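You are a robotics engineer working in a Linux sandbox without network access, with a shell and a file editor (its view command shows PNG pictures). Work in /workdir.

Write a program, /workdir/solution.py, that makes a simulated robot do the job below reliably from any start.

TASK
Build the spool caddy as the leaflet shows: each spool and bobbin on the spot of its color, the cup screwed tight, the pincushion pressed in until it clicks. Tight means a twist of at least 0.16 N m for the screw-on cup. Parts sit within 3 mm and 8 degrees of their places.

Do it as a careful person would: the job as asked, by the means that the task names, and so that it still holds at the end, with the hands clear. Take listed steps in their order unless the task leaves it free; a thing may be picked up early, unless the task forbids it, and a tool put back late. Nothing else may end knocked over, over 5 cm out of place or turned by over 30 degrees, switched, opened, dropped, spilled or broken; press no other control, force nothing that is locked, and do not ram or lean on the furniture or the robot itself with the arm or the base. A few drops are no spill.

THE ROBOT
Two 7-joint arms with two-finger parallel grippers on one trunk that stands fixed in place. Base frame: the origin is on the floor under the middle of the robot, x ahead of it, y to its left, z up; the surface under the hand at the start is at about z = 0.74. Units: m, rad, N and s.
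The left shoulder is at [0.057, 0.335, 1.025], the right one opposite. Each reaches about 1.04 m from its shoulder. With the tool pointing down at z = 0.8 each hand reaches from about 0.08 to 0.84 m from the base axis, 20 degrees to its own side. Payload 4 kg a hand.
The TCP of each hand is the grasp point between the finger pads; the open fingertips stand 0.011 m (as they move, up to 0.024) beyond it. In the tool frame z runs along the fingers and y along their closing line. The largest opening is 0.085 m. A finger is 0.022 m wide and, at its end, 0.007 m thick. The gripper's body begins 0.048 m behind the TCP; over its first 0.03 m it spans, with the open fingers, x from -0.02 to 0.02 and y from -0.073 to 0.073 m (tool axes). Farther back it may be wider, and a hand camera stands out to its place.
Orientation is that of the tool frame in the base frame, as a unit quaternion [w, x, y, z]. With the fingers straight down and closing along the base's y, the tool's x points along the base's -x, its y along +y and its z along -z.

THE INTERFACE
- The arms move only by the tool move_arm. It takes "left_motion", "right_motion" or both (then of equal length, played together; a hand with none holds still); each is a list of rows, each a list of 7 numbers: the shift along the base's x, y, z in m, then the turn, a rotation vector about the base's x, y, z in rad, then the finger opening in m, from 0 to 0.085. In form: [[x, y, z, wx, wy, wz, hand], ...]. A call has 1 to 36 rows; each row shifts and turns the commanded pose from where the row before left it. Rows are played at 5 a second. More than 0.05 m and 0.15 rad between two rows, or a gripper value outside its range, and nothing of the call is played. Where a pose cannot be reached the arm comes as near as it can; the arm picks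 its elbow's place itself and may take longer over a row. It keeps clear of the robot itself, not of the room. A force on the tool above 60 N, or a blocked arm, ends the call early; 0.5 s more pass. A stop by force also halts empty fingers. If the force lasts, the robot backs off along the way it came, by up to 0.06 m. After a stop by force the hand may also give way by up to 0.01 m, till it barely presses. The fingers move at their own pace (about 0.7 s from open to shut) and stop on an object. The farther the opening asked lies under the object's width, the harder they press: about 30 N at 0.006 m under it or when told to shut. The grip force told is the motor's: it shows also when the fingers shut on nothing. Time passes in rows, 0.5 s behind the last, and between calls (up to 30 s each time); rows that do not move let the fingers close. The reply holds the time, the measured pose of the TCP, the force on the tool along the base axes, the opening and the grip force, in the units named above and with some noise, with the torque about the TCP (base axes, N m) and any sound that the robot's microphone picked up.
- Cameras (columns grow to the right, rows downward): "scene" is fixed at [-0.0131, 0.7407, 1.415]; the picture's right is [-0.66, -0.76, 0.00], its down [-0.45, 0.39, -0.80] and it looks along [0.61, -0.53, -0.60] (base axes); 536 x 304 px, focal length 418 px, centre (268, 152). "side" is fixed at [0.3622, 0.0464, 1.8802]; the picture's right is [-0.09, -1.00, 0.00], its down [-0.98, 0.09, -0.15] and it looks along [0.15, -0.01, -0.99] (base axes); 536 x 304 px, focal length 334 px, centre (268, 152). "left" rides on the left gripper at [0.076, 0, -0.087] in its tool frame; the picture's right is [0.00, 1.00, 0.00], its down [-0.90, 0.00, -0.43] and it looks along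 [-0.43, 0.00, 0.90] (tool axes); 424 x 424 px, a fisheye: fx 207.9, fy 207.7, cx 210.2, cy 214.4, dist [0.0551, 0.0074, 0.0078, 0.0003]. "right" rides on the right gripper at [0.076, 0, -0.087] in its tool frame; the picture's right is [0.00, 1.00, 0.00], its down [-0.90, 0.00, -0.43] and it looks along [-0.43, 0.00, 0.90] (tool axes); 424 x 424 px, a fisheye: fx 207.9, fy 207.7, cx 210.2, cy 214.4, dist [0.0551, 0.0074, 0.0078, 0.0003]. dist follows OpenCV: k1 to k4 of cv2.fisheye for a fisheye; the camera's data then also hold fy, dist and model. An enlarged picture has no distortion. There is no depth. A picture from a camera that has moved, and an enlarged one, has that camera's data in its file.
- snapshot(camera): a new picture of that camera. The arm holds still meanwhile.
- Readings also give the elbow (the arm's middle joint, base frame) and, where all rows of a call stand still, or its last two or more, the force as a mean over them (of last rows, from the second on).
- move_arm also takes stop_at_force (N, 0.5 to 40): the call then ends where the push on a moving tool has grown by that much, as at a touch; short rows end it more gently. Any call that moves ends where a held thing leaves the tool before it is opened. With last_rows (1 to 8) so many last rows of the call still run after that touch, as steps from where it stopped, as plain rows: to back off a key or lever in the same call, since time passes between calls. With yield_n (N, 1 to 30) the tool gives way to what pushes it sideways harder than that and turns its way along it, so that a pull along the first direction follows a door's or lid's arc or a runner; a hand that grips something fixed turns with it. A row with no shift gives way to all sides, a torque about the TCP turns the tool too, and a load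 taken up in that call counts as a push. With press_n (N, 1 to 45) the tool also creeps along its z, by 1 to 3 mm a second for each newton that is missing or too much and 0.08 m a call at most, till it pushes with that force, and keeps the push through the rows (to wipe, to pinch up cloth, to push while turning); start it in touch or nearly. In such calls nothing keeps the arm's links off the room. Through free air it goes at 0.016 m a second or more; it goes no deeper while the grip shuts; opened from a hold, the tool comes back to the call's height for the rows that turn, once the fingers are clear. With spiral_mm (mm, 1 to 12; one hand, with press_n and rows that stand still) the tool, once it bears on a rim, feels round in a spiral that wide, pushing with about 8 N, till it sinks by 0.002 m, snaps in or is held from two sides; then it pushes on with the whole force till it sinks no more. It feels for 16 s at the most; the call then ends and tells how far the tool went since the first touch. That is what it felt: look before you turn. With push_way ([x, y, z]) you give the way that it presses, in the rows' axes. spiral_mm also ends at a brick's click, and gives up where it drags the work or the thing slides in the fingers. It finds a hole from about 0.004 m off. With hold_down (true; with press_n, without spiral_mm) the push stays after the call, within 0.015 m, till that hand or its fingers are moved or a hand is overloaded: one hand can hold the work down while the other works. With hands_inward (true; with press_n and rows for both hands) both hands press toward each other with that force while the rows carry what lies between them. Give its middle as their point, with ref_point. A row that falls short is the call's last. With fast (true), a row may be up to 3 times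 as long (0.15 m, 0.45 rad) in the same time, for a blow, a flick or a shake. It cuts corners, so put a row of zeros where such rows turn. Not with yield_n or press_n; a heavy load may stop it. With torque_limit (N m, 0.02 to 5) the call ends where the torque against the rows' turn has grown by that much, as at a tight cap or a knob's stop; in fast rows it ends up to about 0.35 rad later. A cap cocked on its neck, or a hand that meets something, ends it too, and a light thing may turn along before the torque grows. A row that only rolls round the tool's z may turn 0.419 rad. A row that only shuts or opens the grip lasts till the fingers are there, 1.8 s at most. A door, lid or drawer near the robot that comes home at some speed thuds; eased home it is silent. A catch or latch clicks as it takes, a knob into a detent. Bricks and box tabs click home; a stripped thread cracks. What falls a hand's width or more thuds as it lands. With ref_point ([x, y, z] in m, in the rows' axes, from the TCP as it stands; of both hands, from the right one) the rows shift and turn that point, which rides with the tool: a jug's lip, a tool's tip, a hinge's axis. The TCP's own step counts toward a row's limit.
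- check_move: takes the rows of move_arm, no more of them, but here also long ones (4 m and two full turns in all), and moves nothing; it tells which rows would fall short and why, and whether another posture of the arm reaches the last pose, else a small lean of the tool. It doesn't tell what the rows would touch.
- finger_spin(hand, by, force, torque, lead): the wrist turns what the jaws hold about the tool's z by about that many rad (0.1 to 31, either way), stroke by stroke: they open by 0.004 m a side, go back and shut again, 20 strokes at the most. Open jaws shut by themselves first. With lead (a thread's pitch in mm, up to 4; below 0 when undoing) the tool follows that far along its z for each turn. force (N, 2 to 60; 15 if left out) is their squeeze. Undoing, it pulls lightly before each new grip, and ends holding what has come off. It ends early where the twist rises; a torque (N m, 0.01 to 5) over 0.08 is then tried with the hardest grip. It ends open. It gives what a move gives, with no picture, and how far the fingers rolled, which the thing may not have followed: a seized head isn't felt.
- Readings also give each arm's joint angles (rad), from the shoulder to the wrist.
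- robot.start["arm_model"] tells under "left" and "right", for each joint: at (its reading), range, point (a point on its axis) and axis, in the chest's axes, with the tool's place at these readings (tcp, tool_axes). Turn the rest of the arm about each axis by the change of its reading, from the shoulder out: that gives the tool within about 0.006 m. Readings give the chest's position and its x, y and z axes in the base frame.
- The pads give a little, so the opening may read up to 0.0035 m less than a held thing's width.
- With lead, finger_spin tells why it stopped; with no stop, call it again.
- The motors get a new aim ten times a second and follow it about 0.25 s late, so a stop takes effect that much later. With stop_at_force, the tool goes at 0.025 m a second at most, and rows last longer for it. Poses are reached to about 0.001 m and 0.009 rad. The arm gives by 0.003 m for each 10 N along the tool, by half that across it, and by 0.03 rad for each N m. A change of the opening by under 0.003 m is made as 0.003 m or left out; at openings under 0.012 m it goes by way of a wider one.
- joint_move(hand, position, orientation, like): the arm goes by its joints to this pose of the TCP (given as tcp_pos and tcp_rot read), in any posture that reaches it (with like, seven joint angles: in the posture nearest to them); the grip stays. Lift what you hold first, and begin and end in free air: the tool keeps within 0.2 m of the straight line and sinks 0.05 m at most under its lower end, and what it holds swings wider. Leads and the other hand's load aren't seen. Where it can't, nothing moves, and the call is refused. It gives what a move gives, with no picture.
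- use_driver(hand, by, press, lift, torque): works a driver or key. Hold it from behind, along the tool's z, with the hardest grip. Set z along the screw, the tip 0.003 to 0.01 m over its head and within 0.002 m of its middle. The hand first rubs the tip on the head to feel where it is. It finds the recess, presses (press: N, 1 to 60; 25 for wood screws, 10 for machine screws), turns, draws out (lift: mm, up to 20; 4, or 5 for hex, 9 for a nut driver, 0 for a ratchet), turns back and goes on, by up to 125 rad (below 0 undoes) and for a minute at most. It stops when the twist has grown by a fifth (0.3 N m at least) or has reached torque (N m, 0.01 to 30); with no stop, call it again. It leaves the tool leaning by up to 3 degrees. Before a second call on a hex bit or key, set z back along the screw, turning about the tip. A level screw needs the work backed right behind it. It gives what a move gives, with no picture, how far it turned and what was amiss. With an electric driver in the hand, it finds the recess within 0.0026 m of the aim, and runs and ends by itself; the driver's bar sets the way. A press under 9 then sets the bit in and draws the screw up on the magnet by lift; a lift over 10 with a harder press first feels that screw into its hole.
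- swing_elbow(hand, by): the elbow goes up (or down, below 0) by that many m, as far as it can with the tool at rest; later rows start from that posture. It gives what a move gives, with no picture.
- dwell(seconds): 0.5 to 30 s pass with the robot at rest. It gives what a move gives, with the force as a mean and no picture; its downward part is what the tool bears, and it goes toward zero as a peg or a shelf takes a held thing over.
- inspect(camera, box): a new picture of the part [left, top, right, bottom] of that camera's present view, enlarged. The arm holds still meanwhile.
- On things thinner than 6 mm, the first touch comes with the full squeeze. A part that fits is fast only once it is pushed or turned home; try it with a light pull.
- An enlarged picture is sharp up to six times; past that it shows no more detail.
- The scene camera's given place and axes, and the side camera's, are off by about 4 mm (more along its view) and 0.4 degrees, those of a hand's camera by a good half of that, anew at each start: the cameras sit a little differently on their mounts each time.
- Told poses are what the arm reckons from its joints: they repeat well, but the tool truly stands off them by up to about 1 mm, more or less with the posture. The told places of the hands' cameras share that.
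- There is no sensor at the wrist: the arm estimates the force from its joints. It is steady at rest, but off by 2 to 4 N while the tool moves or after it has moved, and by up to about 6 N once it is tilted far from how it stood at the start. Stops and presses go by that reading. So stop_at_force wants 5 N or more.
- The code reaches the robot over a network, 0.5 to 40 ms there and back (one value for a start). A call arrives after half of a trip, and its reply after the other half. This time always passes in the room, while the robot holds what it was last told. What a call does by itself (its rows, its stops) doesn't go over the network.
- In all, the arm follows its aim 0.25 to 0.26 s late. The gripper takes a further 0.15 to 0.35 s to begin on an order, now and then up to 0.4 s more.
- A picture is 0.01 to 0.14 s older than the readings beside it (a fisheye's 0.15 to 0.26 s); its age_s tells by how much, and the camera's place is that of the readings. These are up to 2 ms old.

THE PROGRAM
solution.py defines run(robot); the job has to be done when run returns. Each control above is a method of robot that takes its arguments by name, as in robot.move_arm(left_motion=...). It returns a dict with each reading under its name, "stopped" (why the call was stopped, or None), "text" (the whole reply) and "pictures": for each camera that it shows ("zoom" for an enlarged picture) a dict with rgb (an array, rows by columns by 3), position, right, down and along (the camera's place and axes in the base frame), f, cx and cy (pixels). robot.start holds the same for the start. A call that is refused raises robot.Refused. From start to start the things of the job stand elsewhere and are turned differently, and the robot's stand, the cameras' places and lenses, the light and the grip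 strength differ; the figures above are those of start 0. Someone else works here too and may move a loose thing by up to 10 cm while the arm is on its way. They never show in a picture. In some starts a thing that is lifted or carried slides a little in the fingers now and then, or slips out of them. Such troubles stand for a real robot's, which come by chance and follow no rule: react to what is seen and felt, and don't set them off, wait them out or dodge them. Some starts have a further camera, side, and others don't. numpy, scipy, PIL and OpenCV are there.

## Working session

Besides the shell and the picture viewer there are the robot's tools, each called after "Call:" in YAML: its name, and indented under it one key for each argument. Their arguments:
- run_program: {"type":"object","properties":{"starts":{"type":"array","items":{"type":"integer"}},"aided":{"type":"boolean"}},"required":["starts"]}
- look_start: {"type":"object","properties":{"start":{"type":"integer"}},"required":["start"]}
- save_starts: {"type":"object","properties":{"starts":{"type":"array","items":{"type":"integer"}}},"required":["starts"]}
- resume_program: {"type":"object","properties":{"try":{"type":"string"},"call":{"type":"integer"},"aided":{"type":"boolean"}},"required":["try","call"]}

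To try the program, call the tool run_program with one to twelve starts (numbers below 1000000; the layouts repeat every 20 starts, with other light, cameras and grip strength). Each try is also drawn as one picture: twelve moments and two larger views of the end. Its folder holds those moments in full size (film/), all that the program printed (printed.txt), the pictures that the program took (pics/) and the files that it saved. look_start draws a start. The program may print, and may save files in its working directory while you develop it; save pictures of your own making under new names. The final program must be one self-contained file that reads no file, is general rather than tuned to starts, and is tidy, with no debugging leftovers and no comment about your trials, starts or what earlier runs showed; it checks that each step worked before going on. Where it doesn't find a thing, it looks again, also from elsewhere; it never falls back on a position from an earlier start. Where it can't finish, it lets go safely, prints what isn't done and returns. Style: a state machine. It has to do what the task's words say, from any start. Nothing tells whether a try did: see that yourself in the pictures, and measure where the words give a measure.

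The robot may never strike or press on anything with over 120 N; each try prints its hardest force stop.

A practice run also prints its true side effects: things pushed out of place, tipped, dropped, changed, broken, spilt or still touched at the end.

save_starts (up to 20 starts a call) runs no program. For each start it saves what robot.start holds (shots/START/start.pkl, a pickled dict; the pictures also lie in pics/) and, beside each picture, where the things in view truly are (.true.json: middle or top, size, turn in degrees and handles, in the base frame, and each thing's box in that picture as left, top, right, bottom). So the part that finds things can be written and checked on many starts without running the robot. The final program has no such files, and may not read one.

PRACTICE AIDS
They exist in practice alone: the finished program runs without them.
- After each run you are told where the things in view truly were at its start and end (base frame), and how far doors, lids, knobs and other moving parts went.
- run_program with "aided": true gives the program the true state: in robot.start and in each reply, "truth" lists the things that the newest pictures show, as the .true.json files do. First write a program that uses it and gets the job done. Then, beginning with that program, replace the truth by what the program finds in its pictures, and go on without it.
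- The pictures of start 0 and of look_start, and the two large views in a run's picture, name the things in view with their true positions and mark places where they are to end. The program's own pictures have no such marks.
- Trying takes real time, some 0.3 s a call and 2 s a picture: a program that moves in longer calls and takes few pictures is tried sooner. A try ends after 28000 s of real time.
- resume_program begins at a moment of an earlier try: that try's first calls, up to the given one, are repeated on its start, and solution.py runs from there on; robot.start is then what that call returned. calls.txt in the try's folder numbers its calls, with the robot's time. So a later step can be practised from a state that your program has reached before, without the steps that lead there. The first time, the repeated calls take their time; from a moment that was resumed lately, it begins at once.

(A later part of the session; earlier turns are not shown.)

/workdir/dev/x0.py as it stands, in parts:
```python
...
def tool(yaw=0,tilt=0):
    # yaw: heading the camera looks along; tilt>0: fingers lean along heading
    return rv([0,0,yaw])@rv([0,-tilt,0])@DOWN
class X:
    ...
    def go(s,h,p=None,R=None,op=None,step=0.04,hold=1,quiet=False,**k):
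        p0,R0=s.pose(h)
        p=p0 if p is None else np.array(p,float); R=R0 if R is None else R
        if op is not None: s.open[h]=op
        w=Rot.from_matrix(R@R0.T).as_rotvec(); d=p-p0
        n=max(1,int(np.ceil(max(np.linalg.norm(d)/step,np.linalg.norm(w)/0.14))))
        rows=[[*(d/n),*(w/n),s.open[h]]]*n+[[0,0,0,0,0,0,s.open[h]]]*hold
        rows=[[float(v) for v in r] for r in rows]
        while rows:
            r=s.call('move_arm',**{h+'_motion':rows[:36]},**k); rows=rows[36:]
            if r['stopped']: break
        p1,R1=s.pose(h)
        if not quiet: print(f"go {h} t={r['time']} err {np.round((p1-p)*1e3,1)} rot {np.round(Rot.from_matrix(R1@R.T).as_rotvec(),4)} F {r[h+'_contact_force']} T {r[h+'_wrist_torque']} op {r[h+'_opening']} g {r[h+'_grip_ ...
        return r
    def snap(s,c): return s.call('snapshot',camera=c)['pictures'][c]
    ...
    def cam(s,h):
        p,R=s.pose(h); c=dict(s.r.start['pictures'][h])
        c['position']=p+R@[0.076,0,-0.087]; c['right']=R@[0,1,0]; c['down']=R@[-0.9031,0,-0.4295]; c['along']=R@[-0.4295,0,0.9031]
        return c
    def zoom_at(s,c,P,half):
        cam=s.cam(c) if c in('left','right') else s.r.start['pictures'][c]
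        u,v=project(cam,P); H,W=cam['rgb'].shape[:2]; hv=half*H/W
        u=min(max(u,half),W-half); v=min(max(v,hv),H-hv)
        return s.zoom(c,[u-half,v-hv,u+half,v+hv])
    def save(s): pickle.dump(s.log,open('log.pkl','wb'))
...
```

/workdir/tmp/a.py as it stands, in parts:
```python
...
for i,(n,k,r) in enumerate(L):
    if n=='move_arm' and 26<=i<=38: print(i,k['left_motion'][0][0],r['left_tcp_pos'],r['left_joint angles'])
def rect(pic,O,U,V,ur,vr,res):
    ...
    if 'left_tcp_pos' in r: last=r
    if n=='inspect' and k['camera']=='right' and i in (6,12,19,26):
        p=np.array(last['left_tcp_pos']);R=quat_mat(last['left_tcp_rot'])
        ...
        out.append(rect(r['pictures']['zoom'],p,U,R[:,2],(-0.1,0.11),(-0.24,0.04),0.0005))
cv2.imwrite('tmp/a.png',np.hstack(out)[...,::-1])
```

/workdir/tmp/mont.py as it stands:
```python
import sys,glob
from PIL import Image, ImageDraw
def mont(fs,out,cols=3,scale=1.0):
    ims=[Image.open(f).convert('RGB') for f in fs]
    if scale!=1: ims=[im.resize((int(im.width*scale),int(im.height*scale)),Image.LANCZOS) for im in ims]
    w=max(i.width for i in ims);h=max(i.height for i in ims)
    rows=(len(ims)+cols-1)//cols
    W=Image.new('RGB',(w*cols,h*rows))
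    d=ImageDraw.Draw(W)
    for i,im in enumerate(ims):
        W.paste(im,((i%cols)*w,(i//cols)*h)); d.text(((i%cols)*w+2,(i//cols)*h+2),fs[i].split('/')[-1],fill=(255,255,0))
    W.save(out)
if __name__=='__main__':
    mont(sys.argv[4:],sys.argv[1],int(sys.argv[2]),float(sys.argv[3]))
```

View /workdir/tmp/a.png

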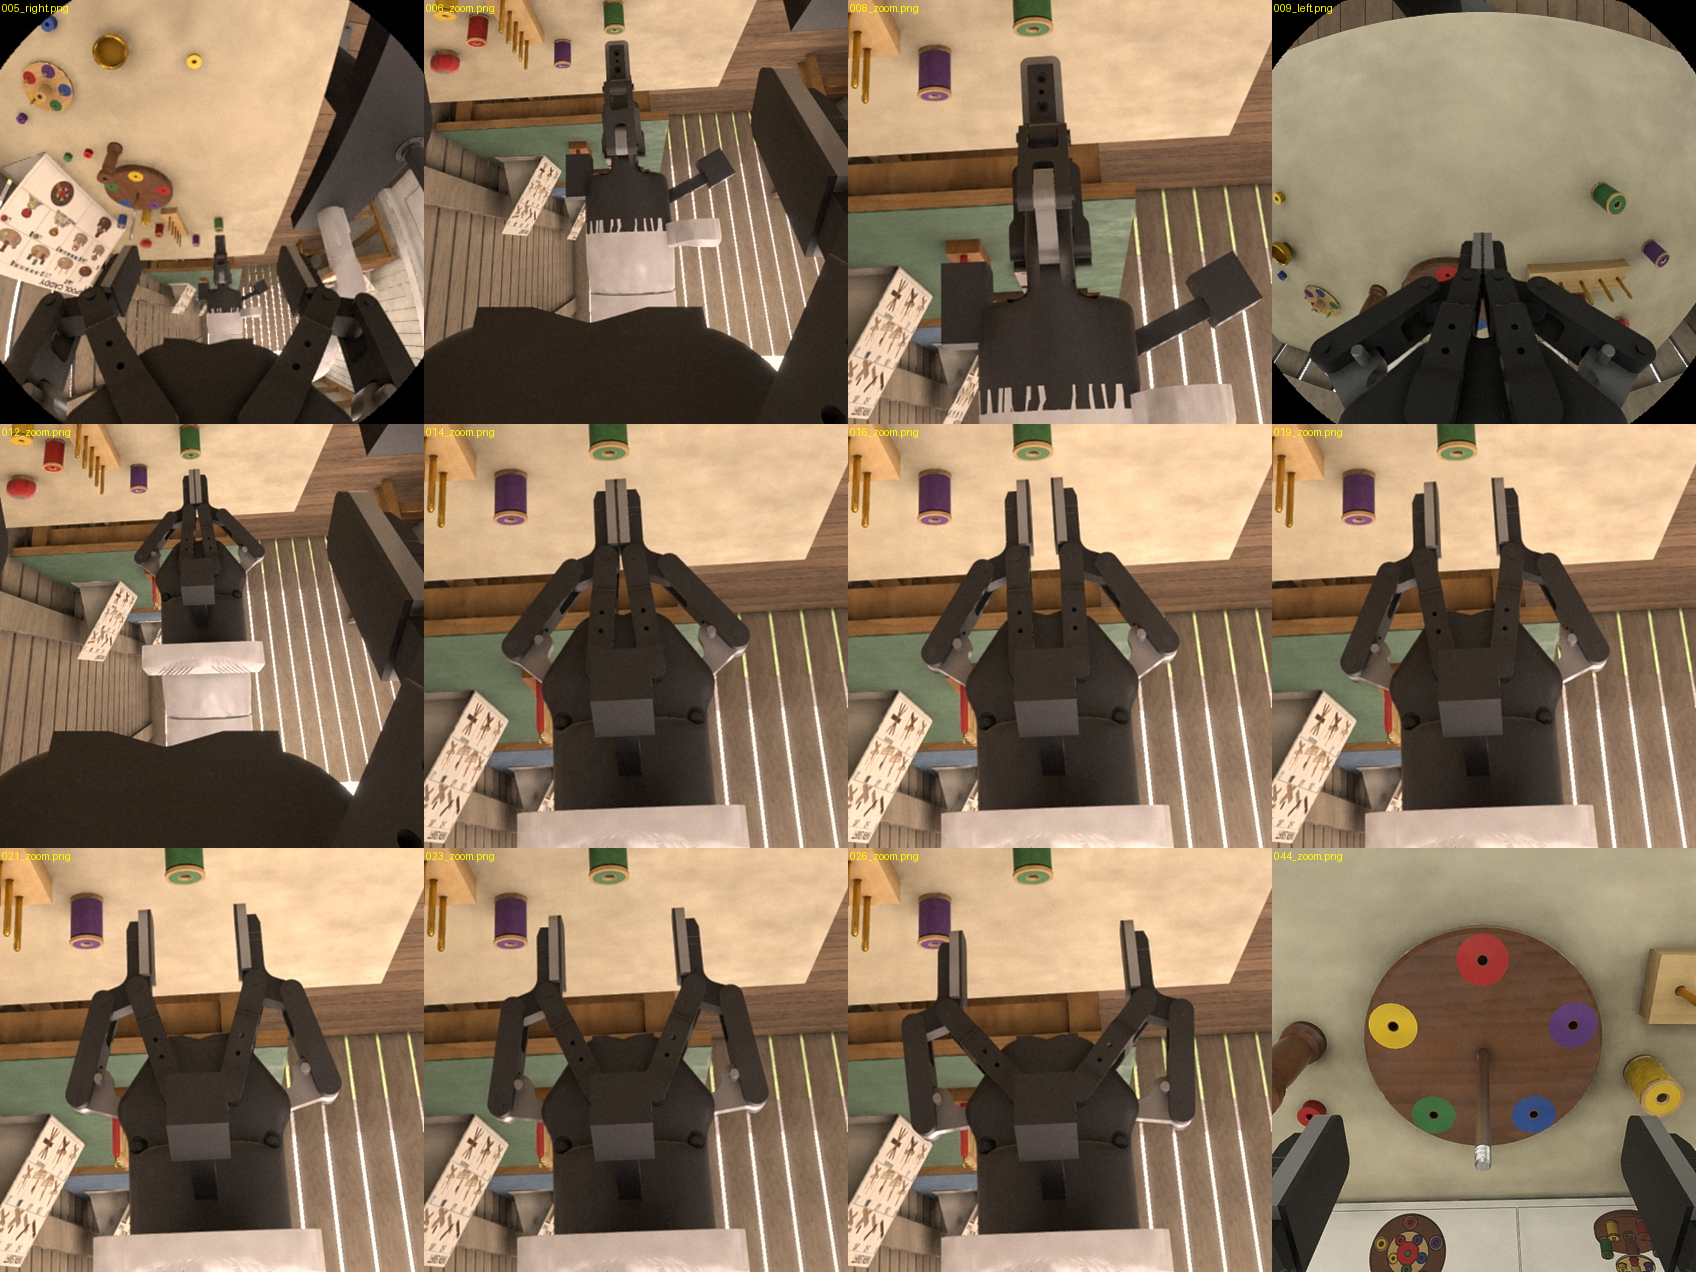

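```bash
cd /workdir; sed -i 's/26<=i<=38/26<=i<=25/; s/ and i in (6,12,19,26)/ and (print(i) or len(out)>=0)/' tmp/a.py; sed -i 's/np.hstack(out)/np.hstack([out[1],out[2],out[5],out[8]])/' tmp/a.py; python3 tmp/a.py | tr '\n' ' '
```

```text
5 7 10 12 14 16 18 20 22 
```

View /workdir/tmp/a.png

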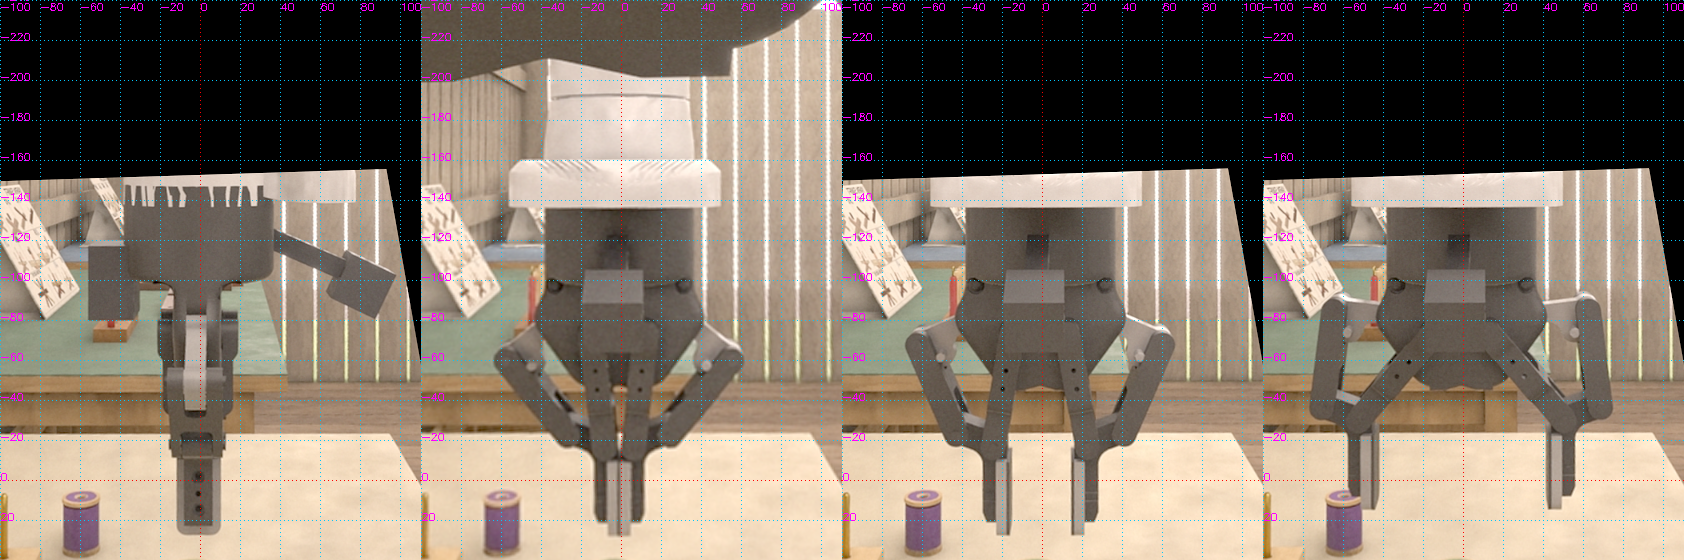

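```bash
cd /workdir; cat > dev/v0.py <<'EOF'
import numpy as np, cv2, math
from scipy.spatial.transform import Rotation as Rot
from scipy.optimize import least_squares
def rv(v): return Rot.from_rotvec(v).as_matrix()
class View:
    def __init__(s,pic,mount=np.zeros(6)):
        s.pic=pic; s.rgb=pic['rgb']
        u,_,vt=np.linalg.svd(np.column_stack([pic['right'],pic['down'],pic['along']]))
        s.R0=u@vt; s.p0=np.array(pic['position'],float); s.set(mount)
        s.img=cv2.GaussianBlur(pic['rgb'].astype('f4'),(0,0),0.8)
    def set(s,m):
        s.R=s.R0@rv(m[3:]); s.p=s.p0+s.R0@m[:3]; return s
    def project(s,P):
        d=(np.asarray(P)-s.p)@s.R; c=s.pic
        if c.get('model')=='fisheye':
            r=np.hypot(d[...,0],d[...,1]); t=np.arctan2(r,d[...,2]); k=c['dist']
            g=t*(1+k[0]*t**2+k[1]*t**4+k[2]*t**6+k[3]*t**8)/np.maximum(r,1e-9)
            return np.stack([c['cx']+c['f']*g*d[...,0],c['cy']+c['fy']*g*d[...,1]],-1)-0.5
        return np.stack([c['cx']+c['f']*d[...,0]/d[...,2],c['cy']+c['f']*d[...,1]/d[...,2]],-1)-0.5
    def sample(s,uv):
        uv=uv.astype('f4'); return cv2.remap(s.img,uv[...,0],uv[...,1],cv2.INTER_CUBIC,borderMode=cv2.BORDER_REPLICATE)
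    def rect(s,O,U,V,ur,vr,res,grid=0.005,gamma=0.7):
        u=np.arange(ur[0],ur[1],res);v=np.arange(vr[0],vr[1],res)
        uv=s.project(np.array(O)+u[None,:,None]*np.array(U)+v[:,None,None]*np.array(V)).astype('f4')
        im=cv2.remap(s.rgb,uv[...,0],uv[...,1],cv2.INTER_CUBIC)
        im=np.clip((im/255.)**gamma*255,0,255).astype('u1')
        for a in np.arange(-0.3,0.3,grid):
            x=int(round((a-ur[0])/res));y=int(round((a-vr[0])/res))
            col=(255,0,0) if abs(a)<1e-6 else (0,200,255)
            if 0<=x<len(u): im[::5,x]=col; cv2.putText(im,f'{a*1000:.0f}',(x,10),0,0.35,(255,0,255))
            if 0<=y<len(v): im[y,::5]=col; cv2.putText(im,f'{a*1000:.0f}',(0,y),0,0.35,(255,0,255))
        return im
def circle(c,r,n=40):
    a=np.arange(n)*2*np.pi/n
    return np.array(c)+r*np.stack([np.cos(a),np.sin(a),0*a],1), np.stack([-np.sin(a),np.cos(a),0*a],1)
def edges(v,P,T,L):
    uv=v.project(P); t=v.project(P+1e-4*T)-uv; t/=np.linalg.norm(t,axis=1,keepdims=True); n=np.stack([t[:,1],-t[:,0]],1)
    s=np.arange(-L-1,L+1.01,0.5)
    pr=sum(v.sample(uv[:,None]+k*t[:,None]+s[None,:,None]*n[:,None]) for k in(-1,0,1))/3
    g=np.linalg.norm(pr[:,2:]-pr[:,:-2],axis=2); s=s[1:-1]
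    i=np.argmax(g[:,1:-1],1)+1; j=np.arange(len(P)); a,b,c=g[j,i-1],g[j,i],g[j,i+1]
    ok=(b>=a)&(b>=c)&(b>2)&(uv>2).all(1)&(uv<np.array(v.rgb.shape[1::-1])-3).all(1)
    off=s[i]+0.25*(a-c)/np.minimum(a-2*b+c,-1e-6)
    return uv+off[:,None]*n,n,ok
EOF
cat > tmp/a.py <<'EOF'
import pickle,sys,numpy as np,cv2
sys.path.insert(0,'dev')
from v0 import *
L=pickle.load(open('runs/005_start0/log.pkl','rb'))
Z=[r['pictures']['zoom'] for n,k,r in L if n=='inspect' and k['camera']=='left']
V=[View(p) for p in Z[0::2]]; W=[View(p) for p in Z[1::2]]
def model(g):
    x,y,z,a,ring,rs=g
    C=[circle([x+ring*np.cos(a+i*2*np.pi/5),y+ring*np.sin(a+i*2*np.pi/5),z],rs) for i in range(5)]
    return np.vstack([c[0] for c in C]),np.vstack([c[1] for c in C])
out=[V[0].rect([0.653,0.1,0.756],[1,0,0],[0,1,0],(-.1,.1),(-.1,.1),0.0003,0.01)]
p=np.r_[0.653,0.1,0.756,np.pi,0.068,0.017,np.zeros(6),np.zeros(6*len(V))]
for Ls in (12,8,4,2,2):
    E=[edges(v.set(p[6:12]+p[12+6*i:18+6*i]),*model(p[:6]),Ls) for i,v in enumerate(V)]
    def res(p):
        P=model(p[:6])[0]
        r=[(((v.set(p[6:12]+p[12+6*i:18+6*i]).project(P)-e)*n).sum(1)*ok)/0.3 for i,(v,(e,n,ok)) in enumerate(zip(V,E))]
        return np.concatenate(r+[p[6:12]/([.003]*3+[.005]*3),p[12:]/np.tile([.0003]*3+[.0007]*3,len(V))])
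    s=least_squares(res,p,loss='soft_l1',x_scale=1e-3); p=s.x
    print(np.round(p[:12]*1e3,2),np.median(np.abs(s.fun[:1400]))*0.3)
print(np.round(p[12:].reshape(-1,6)*1e3,2))
res(p)
for i in (0,6):
    out.append(V[i].rect(p[:3],[1,0,0],[0,1,0],(-.1,.1),(-.1,.1),0.0003,0.01))
cv2.imwrite('tmp/a.png',np.hstack(out[1:])[...,::-1])
out=[]
for i in (0,1,2,4,6):
    W[i].set(p[6:12]+p[12+6*i:18+6*i]); d=W[i].p-p[:3]; d[2]=0; d/=np.linalg.norm(d)
    out.append(W[i].rect([p[0],p[1],0.889],np.cross(d,[0,0,1]),[0,0,-1],(-.012,.012),(-.01,.025),0.00008,0.002))
cv2.imwrite('tmp/b.png',np.hstack(out)[...,::-1])
EOF
python3 tmp/a.py
```

```text
[ 6.52610e+02  9.98400e+01  7.62700e+02  3.15317e+03  6.86100e+01
  1.75800e+01 -1.86000e+00  1.60000e-01 -1.96000e+00 -4.01000e+00
  3.63000e+00 -5.02000e+00] 0.14554151469400073
[ 6.52640e+02  9.97500e+01  7.62710e+02  3.15205e+03  6.86700e+01
  1.76600e+01 -1.41000e+00  6.80000e-01 -2.20000e+00 -2.14000e+00
  1.90000e+00 -4.12000e+00] 0.11820364376720349
[ 6.52610e+02  9.97400e+01  7.62840e+02  3.15186e+03  6.86400e+01
  1.76400e+01 -1.36000e+00  6.50000e-01 -2.39000e+00 -2.45000e+00
  1.72000e+00 -3.92000e+00] 0.0833409136258607
[ 6.52630e+02  9.97300e+01  7.62530e+02  3.15154e+03  6.87200e+01
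  1.76500e+01 -1.31000e+00  3.60000e-01 -2.61000e+00 -3.21000e+00
  1.45000e+00 -3.68000e+00] 0.06453331092638245
[ 6.52640e+02  9.97300e+01  7.62450e+02  3.15173e+03  6.87700e+01
  1.76600e+01 -1.34000e+00  3.20000e-01 -2.76000e+00 -3.32000e+00
  1.53000e+00 -3.84000e+00] 0.06768234093537884
[[-0.05  0.14 -0.08 -0.31 -0.19  0.18]
 [ 0.   -0.03  0.02  0.33 -0.16 -0.61]
 [ 0.09  0.03  0.22  0.6   0.61 -0.3 ]
 [-0.02 -0.01 -0.08 -1.71  0.33  0.01]
 [ 0.04 -0.07 -0.05  0.09  0.36  0.04]
 [-0.12 -0.02  0.17  0.14 -0.86  0.2 ]
 [ 0.06 -0.02 -0.19 -0.11 -0.18  0.28]]
```

View /workdir/tmp/a.png

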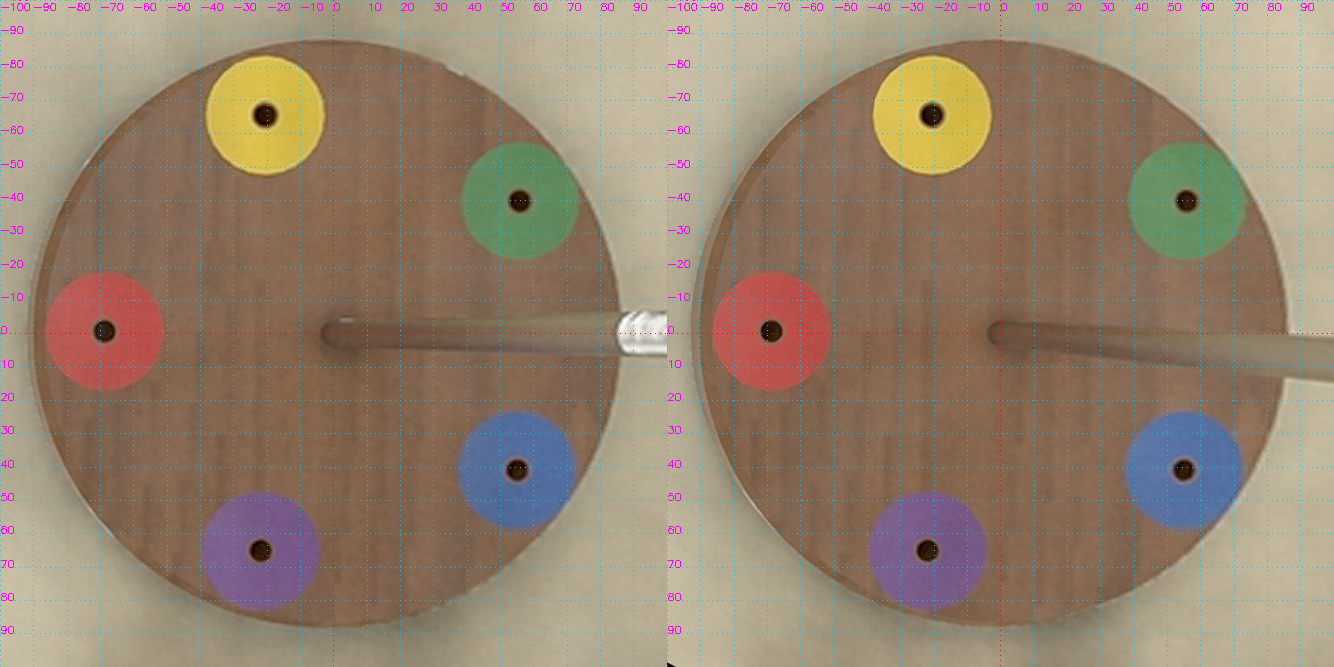

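View /workdir/tmp/b.png

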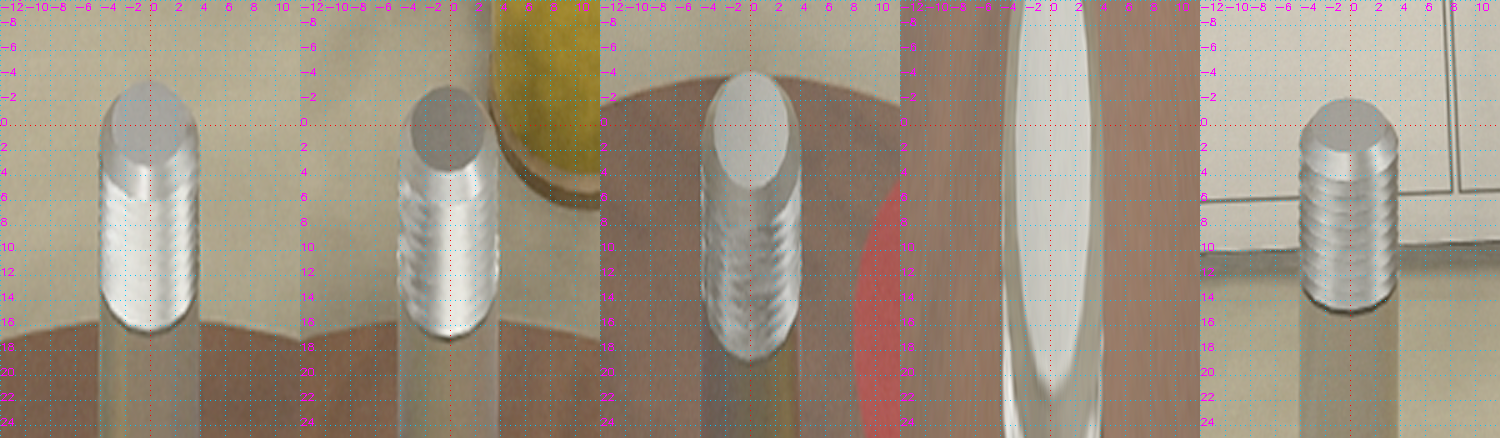

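```bash
cd /workdir; cat > tmp/a.py <<'EOF'
import pickle,sys,numpy as np,cv2
sys.path.insert(0,'dev')
from v0 import *
s=pickle.load(open('shots/0/start.pkl','rb'))
out=[View(s['pictures'][c]).rect([0.6,0,0.74],[0,-1,0],[-1,0,0],(-.6,.6),(-.5,.4),0.0015,0.1,1) for c in ('left','right','side','scene')]
cv2.imwrite('tmp/a.png',np.vstack([np.hstack(out[:2]),np.hstack(out[2:])])[...,::-1])
EOF
python3 tmp/a.py
```

```text
(no output)
```

View /workdir/tmp/a.png

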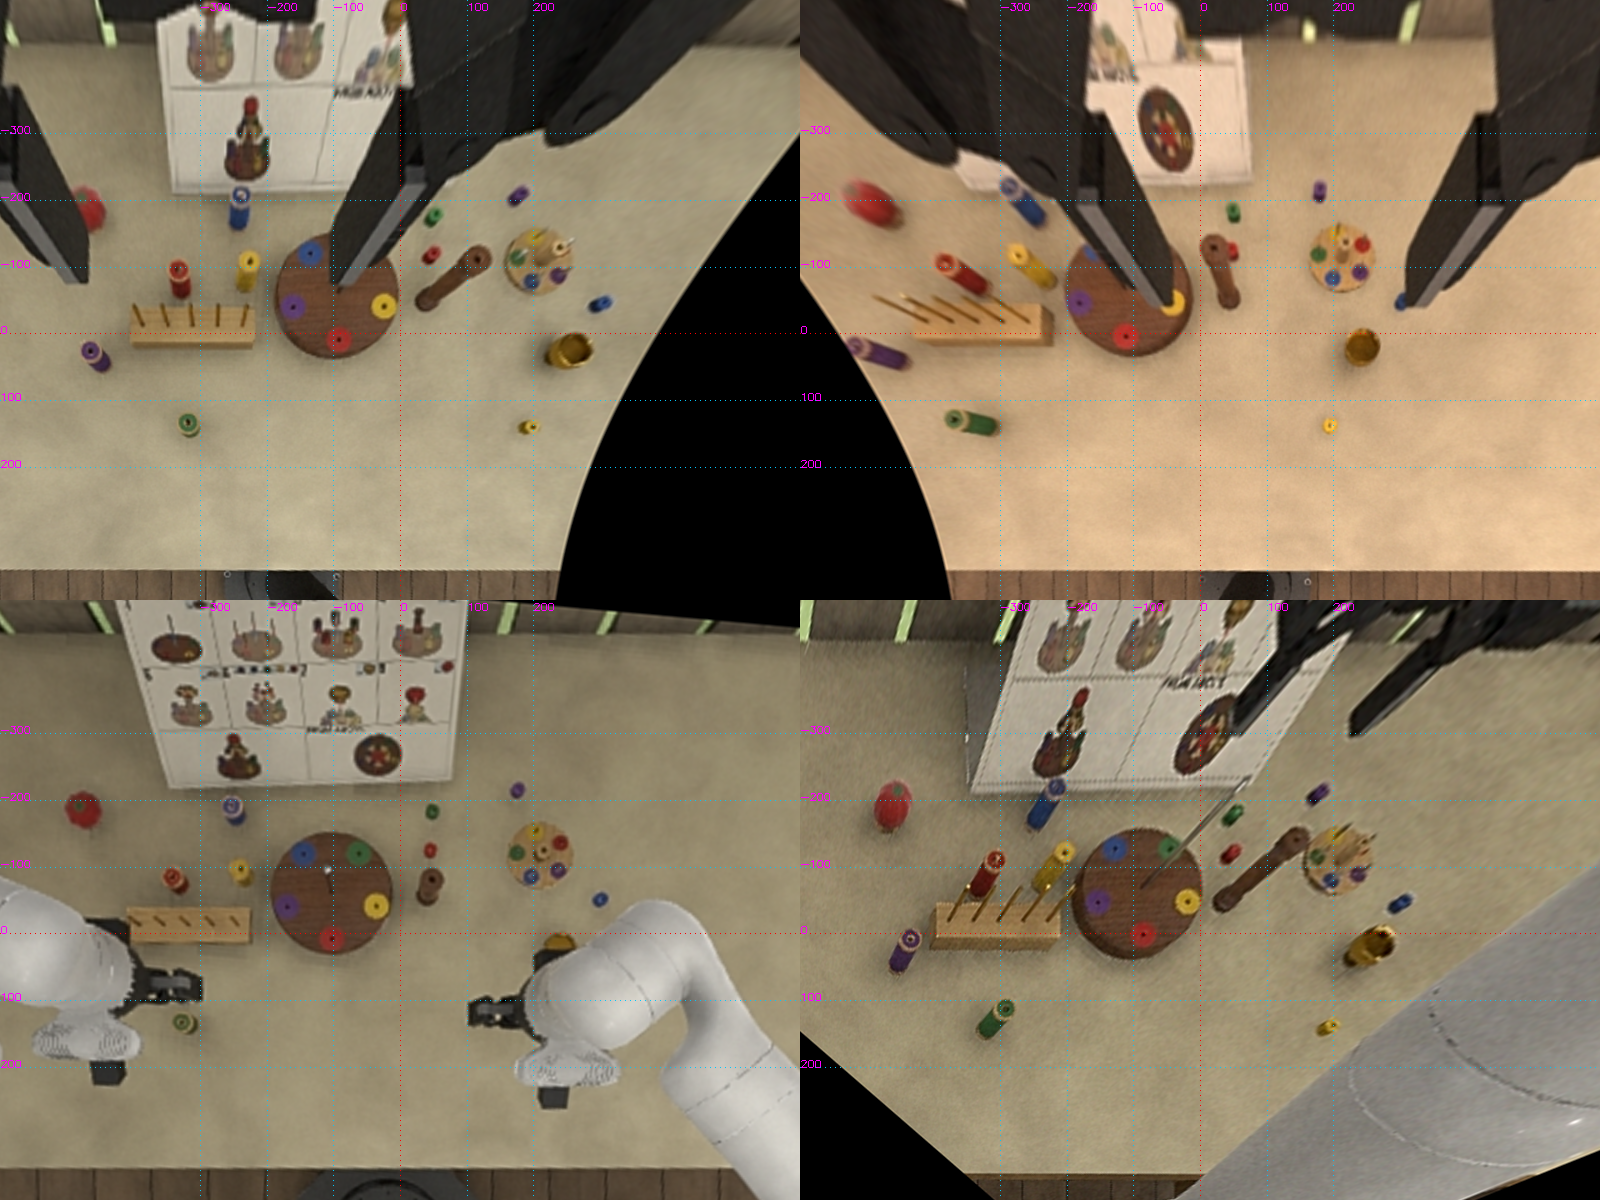

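```bash
cd /workdir; cat > dev/e3.py <<'EOF'
def run(robot):
    x=X(robot)
    def tag(t): x.log[-1][1]['tag']=t
    B=[0.653,0.1,0.77]
    for p,yaw,tilt in (([0.62,0.1,0.93],0.1,0.35),([0.63,0.06,0.94],1.3,0),([0.66,0.10,0.93],2.6,0),([0.60,0.10,0.95],0,0)):
        x.go('left',p,tool(yaw,tilt),hold=3); x.zoom_at('left',B,95); tag('base')
    x.go('left',[0.5,0.3,0.95],tool(0,0))
    for name,P,views in (('spool',[0.46,0.314,0.762],(([0.40,0.314,0.84],0,0),([0.44,0.314,0.80],0,0.65))),
                 ('pin',[0.605,0.31,0.79],(([0.575,0.31,0.83],0,0.65),([0.65,0.31,0.85],0,0))),
                 ('cushion',[0.777,0.46,0.76],(([0.76,0.46,0.84],0,0.1),([0.75,0.46,0.80],0,0.65)))):
        for p,yaw,tilt in views:
            x.go('left',p,tool(yaw,tilt),hold=3); x.zoom_at('left',P,55); tag(name)
        x.go('left',np.array(p)+[0,0,0.1])
    x.go('left',[0.45,0.35,1.0],tool(0,0))
    for p,yaw,tilt in (([0.60,0.06,0.94],0.5,0.3),([0.60,0.06,0.94],-1.2,0),([0.58,0.06,0.93],-2.5,0),([0.58,0.05,0.95],0,0)):
        x.go('right',p,tool(yaw,tilt),hold=3); x.zoom_at('right',B,95); tag('base')
    for name,P,views in (('column',[0.65,-0.044,0.785],(([0.66,-0.044,0.87],0,0),([0.60,-0.044,0.83],0,0.65))),
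                 ('deck',[0.712,-0.208,0.755],(([0.75,-0.208,0.83],0,0),([0.68,-0.208,0.82],0,0.55))),
                 ('cup',[0.572,-0.232,0.755],(([0.62,-0.232,0.82],0,0),([0.54,-0.232,0.79],0,0.7))),
                 ('bobbin',[0.461,-0.193,0.746],(([0.49,-0.193,0.78],0,0),([0.45,-0.193,0.775],0,0.6)))):
        for p,yaw,tilt in views:
            x.go('right',p,tool(yaw,tilt),hold=3); x.zoom_at('right',P,35 if name=='bobbin' else 65); tag(name)
        x.go('right',np.array(p)+[0,0,0.1])
    x.go('right',[0.5,-0.05,1.1],tool(0,0.7),op=0,hold=4); x.snap('right'); x.zoom_at('right',[0.9,0.13,0.88],110); tag('leaflet')
    x.go('right',[0.55,-0.25,1.0],tool(0.6,0.6),op=0,hold=4); x.snap('right'); x.zoom_at('right',[0.9,0.13,0.88],110); tag('leaflet')
    x.save()
EOF
cat dev/x0.py dev/e3.py > solution.py
```

```text
(no output)
```

Call:
run_program:
  starts: [0]
  aided: true

```text
start 0: the program ran to its end; ended at 86 s after 59 calls; force stops 0; side effects: none; picture: runs/006_start0/film.png
truly, at the start (base frame, m): caddy base middle [0.653, 0.1, 0.815], turned -90.0 degrees; spool pin middle [0.605, 0.382, 0.778], turned -90.0 degrees; quilting spool middle [0.669, 0.328, 0.762], turned 28.0 degrees; plastic bobbin middle [0.719, -0.047, 0.746], turned 178.0 degrees; spool pin middle [0.605, 0.346, 0.778], turned -90.0 degrees; quilting spool middle [0.68, 0.231, 0.762], turned 114.0 degrees; plastic bobbin middle [0.461, -0.193, 0.746], turned -154.0 degrees; spool pin middle [0.605, 0.31, 0.778], turned -90.0 degrees; quilting spool middle [0.46, 0.314, 0.762], turned -101.0 degrees; plastic bobbin middle [0.776, -0.05, 0.746], turned -43.0 degrees; spool pin middle [0.605, 0.274, 0.778], turned -90.0 degrees; quilting spool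 middle [0.771, 0.243, 0.762], turned -37.0 degrees; plastic bobbin middle [0.646, -0.3, 0.746], turned 106.0 degrees; spool pin middle [0.605, 0.238, 0.778], turned -90.0 degrees; quilting spool middle [0.557, 0.448, 0.762], turned -149.0 degrees; plastic bobbin middle [0.808, -0.177, 0.746], turned 178.0 degrees
truly, at the end (base frame, m): caddy base middle [0.653, 0.1, 0.815], turned -90.0 degrees; spool pin middle [0.605, 0.382, 0.778], turned -90.0 degrees; quilting spool middle [0.669, 0.328, 0.762], turned 28.0 degrees; plastic bobbin middle [0.719, -0.047, 0.746], turned 178.0 degrees; spool pin middle [0.605, 0.346, 0.778], turned -90.0 degrees; quilting spool middle [0.68, 0.231, 0.762], turned 114.0 degrees; plastic bobbin middle [0.461, -0.193, 0.746], turned -154.0 degrees; spool pin middle [0.605, 0.31, 0.778], turned -90.0 degrees; quilting spool middle [0.46, 0.314, 0.762], turned -101.0 degrees; plastic bobbin middle [0.776, -0.05, 0.746], turned -43.0 degrees; spool pin middle [0.605, 0.274, 0.778], turned -90.0 degrees; quilting spool middle [0.771, 0.243, 0.762], turned -37.0 degrees; plastic bobbin middle [0.646, -0.3, 0.746], turned 106.0 degrees; spool pin middle [0.605, 0.238, 0.778], turned -90.0 degrees; quilting spool middle [0.557, 0.448, 0.762], turned -149.0 degrees; plastic bobbin middle [0.808, -0.177, 0.746], turned 178.0 degrees
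-0.4  0.   0.3] rot [-0.0006 -0.0036  0.0019] F [-1.1, 1.1, 1.8] T [-0.02, 0.0, -0.4] op 0.0853 g 0.1 q [0.852, 0.737, 0.257, 1.836, 1.29, 0.243, 1.22] stopped None pics []
go right t=56.8 err [ 0.5 -0.2 -0.3] rot [0. 0. 0.] F [-2.9, -1.2, -0.1] T [0.29, -0.5, -0.39] op 0.0853 g 0.0 q [0.641, 0.548, -0.054, 1.747, 0.976, 0.513, 1.67] stopped None pics []
go right t=59.5 err [-0.1  0.5  0.5] rot [0.    0.004 0.   ] F [-1.2, -1.0, 1.7] T [0.21, -0.49, -0.16] op 0.0853 g 0.0 q [0.056, 1.241, -0.595, 0.499, 0.56, 1.485, 2.812] stopped None pics []
go right t=62.2 err [0.5 0.3 0. ] rot [-0.0005 -0.0011  0.0019] F [-0.9, -0.2, 1.0] T [0.13, -0.16, -0.45] op 0.0853 g 0.1 q [0.164, 0.752, -0.141, 1.747, 1.145, 0.243, 1.829] stopped None pics []
go right t=63.5 err [-0.3 -0.3  0.4] rot [0.0019 0.     0.0005] F [-1.0, -2.0, -0.1] T [0.29, -0.15, -0.17] op 0.0853 g 0.1 q [-0.042, 0.623, -0.464, 1.658, 0.899, 0.525, 2.161] stopped None pics []
go right t=65.5 err [ 0.   0.4 -0.8] rot [ 0.     0.    -0.006] F [-1.9, 0.3, 2.5] T [0.01, -0.27, -0.1] op 0.0853 g 0.0 q [-0.155, 0.935, -0.651, 1.332, 0.59, 1.068, 2.555] stopped None pics []
go right t=69.3 err [ 0.  -0.5 -0.4] rot [-0.0007 -0.0004  0.0019] F [0.3, -2.0, 2.2] T [0.25, 0.24, -0.2] op 0.0853 g 0.1 q [1.005, 0.969, 0.986, 2.382, 0.607, -0.749, 1.953] stopped None pics []
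go right t=70.6 err [ 0.5 -0.3  0.5] rot [ 0.0026  0.     -0.0012] F [-0.9, -1.1, 1.1] T [0.31, 0.03, -0.31] op 0.0853 g 0.1 q [1.063, 0.564, 1.011, 2.327, 0.881, -0.36, 1.885] stopped None pics []
go right t=73.7 err [0.3 0.5 0.1] rot [-0.006  0.002  0.008] F [0.3, 0.0, 2.7] T [0.11, -0.11, -0.3] op 0.0853 g 0.0 q [-0.093, 0.812, -0.627, 1.808, 0.677, 0.754, 2.244] stopped None pics []
go right t=77.0 err [-0.5 -0.7 -0.3] rot [ 0.0069 -0.0011 -0.002 ] F [-0.5, 0.3, 0.8] T [-0.03, 0.04, -0.28] op 0.0853 g 0.1 q [1.216, 0.935, 0.965, 2.52, 0.578, -0.677, 1.862] stopped None pics []
go right t=78.3 err [-0.3  0.4  0.1] rot [0. 0. 0.] F [-1.8, -0.8, 1.0] T [0.34, -0.18, -0.17] op 0.0853 g 0.1 q [1.321, 0.469, 1.012, 2.45, 0.796, -0.194, 1.836] stopped None pics []
go right t=81.1 err [0.1 0.1 0. ] rot [-0.0038  0.004  -0.0014] F [-0.4, -2.6, -0.4] T [0.6, -0.13, -0.2] op 0.0 g 21.7 q [1.332, 0.183, 0.571, 1.738, 0.538, 0.806, 2.059] stopped None pics []
go right t=86.1 err [ 0.   0.2 -0.1] rot [ 0.0049 -0.0043  0.0003] F [-2.2, 0.2, 1.6] T [0.0, -0.16, -0.46] op 0.0 g 21.9 q [-0.991, 0.595, -1.384, 1.946, 0.693, 0.555, 3.061] stopped None pics []
```

```bash
cd /workdir; cat > tmp/g.py <<'EOF'
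import pickle,sys,numpy as np,cv2
sys.path.insert(0,'dev')
from v0 import *
L=pickle.load(open('runs/006_start0/log.pkl','rb'))
def views(h,t): return [View(r['pictures']['zoom']) for n,k,r in L if n=='inspect' and k['camera']==h and k.get('tag')==t]
def model(g):
    x,y,z,a,ring,rs=g
    C=[circle([x+ring*np.cos(a+i*2*np.pi/5),y+ring*np.sin(a+i*2*np.pi/5),z],rs) for i in range(5)]
    return np.vstack([c[0] for c in C]),np.vstack([c[1] for c in C])
M={}
for h in ('left','right'):
    V=views(h,'base')
    p=np.r_[0.653,0.1,0.762,np.pi,0.069,0.0177,np.zeros(6),np.zeros(6*len(V))]
    for Ls in (8,4,2,2):
        E=[edges(v.set(p[6:12]+p[12+6*i:18+6*i]),*model(p[:6]),Ls) for i,v in enumerate(V)]
        def res(p):
            P=model(p[:6])[0]
            r=[(((v.set(p[6:12]+p[12+6*i:18+6*i]).project(P)-e)*n).sum(1)*ok)/0.3 for i,(v,(e,n,ok)) in enumerate(zip(V,E))]
            return np.concatenate(r+[p[6:12]/([.003]*3+[.005]*3),p[12:]/np.tile([.0003]*3+[.0007]*3,len(V)),[(p[2]-0.762)/0.0005]])
        s=least_squares(res,p,loss='soft_l1',x_scale=1e-3); p=s.x
    print(np.round(p[:12]*1e3,2).tolist(),np.median(np.abs(s.fun[:800]))*0.3); M[h]=p[6:12]
pickle.dump(M,open('tmp/M.pkl','wb'))
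EOF
python3 tmp/g.py; python3 tmp/mont.py tmp/a.png 5 0.85 $(ls runs/006_start0/pics/*zoom.png | sed -n '5,10p;15,24p')
```

```text
[652.84, 99.66, 762.05, 3149.47, 68.66, 17.64, -1.16, 0.17, -1.99, -2.5, 0.25, -1.91] 0.06741680952237665
[653.01, 99.6, 761.99, 3150.91, 68.94, 17.73, -0.51, -0.13, 0.58, -0.64, 2.31, -1.65] 0.0732743310020299
```

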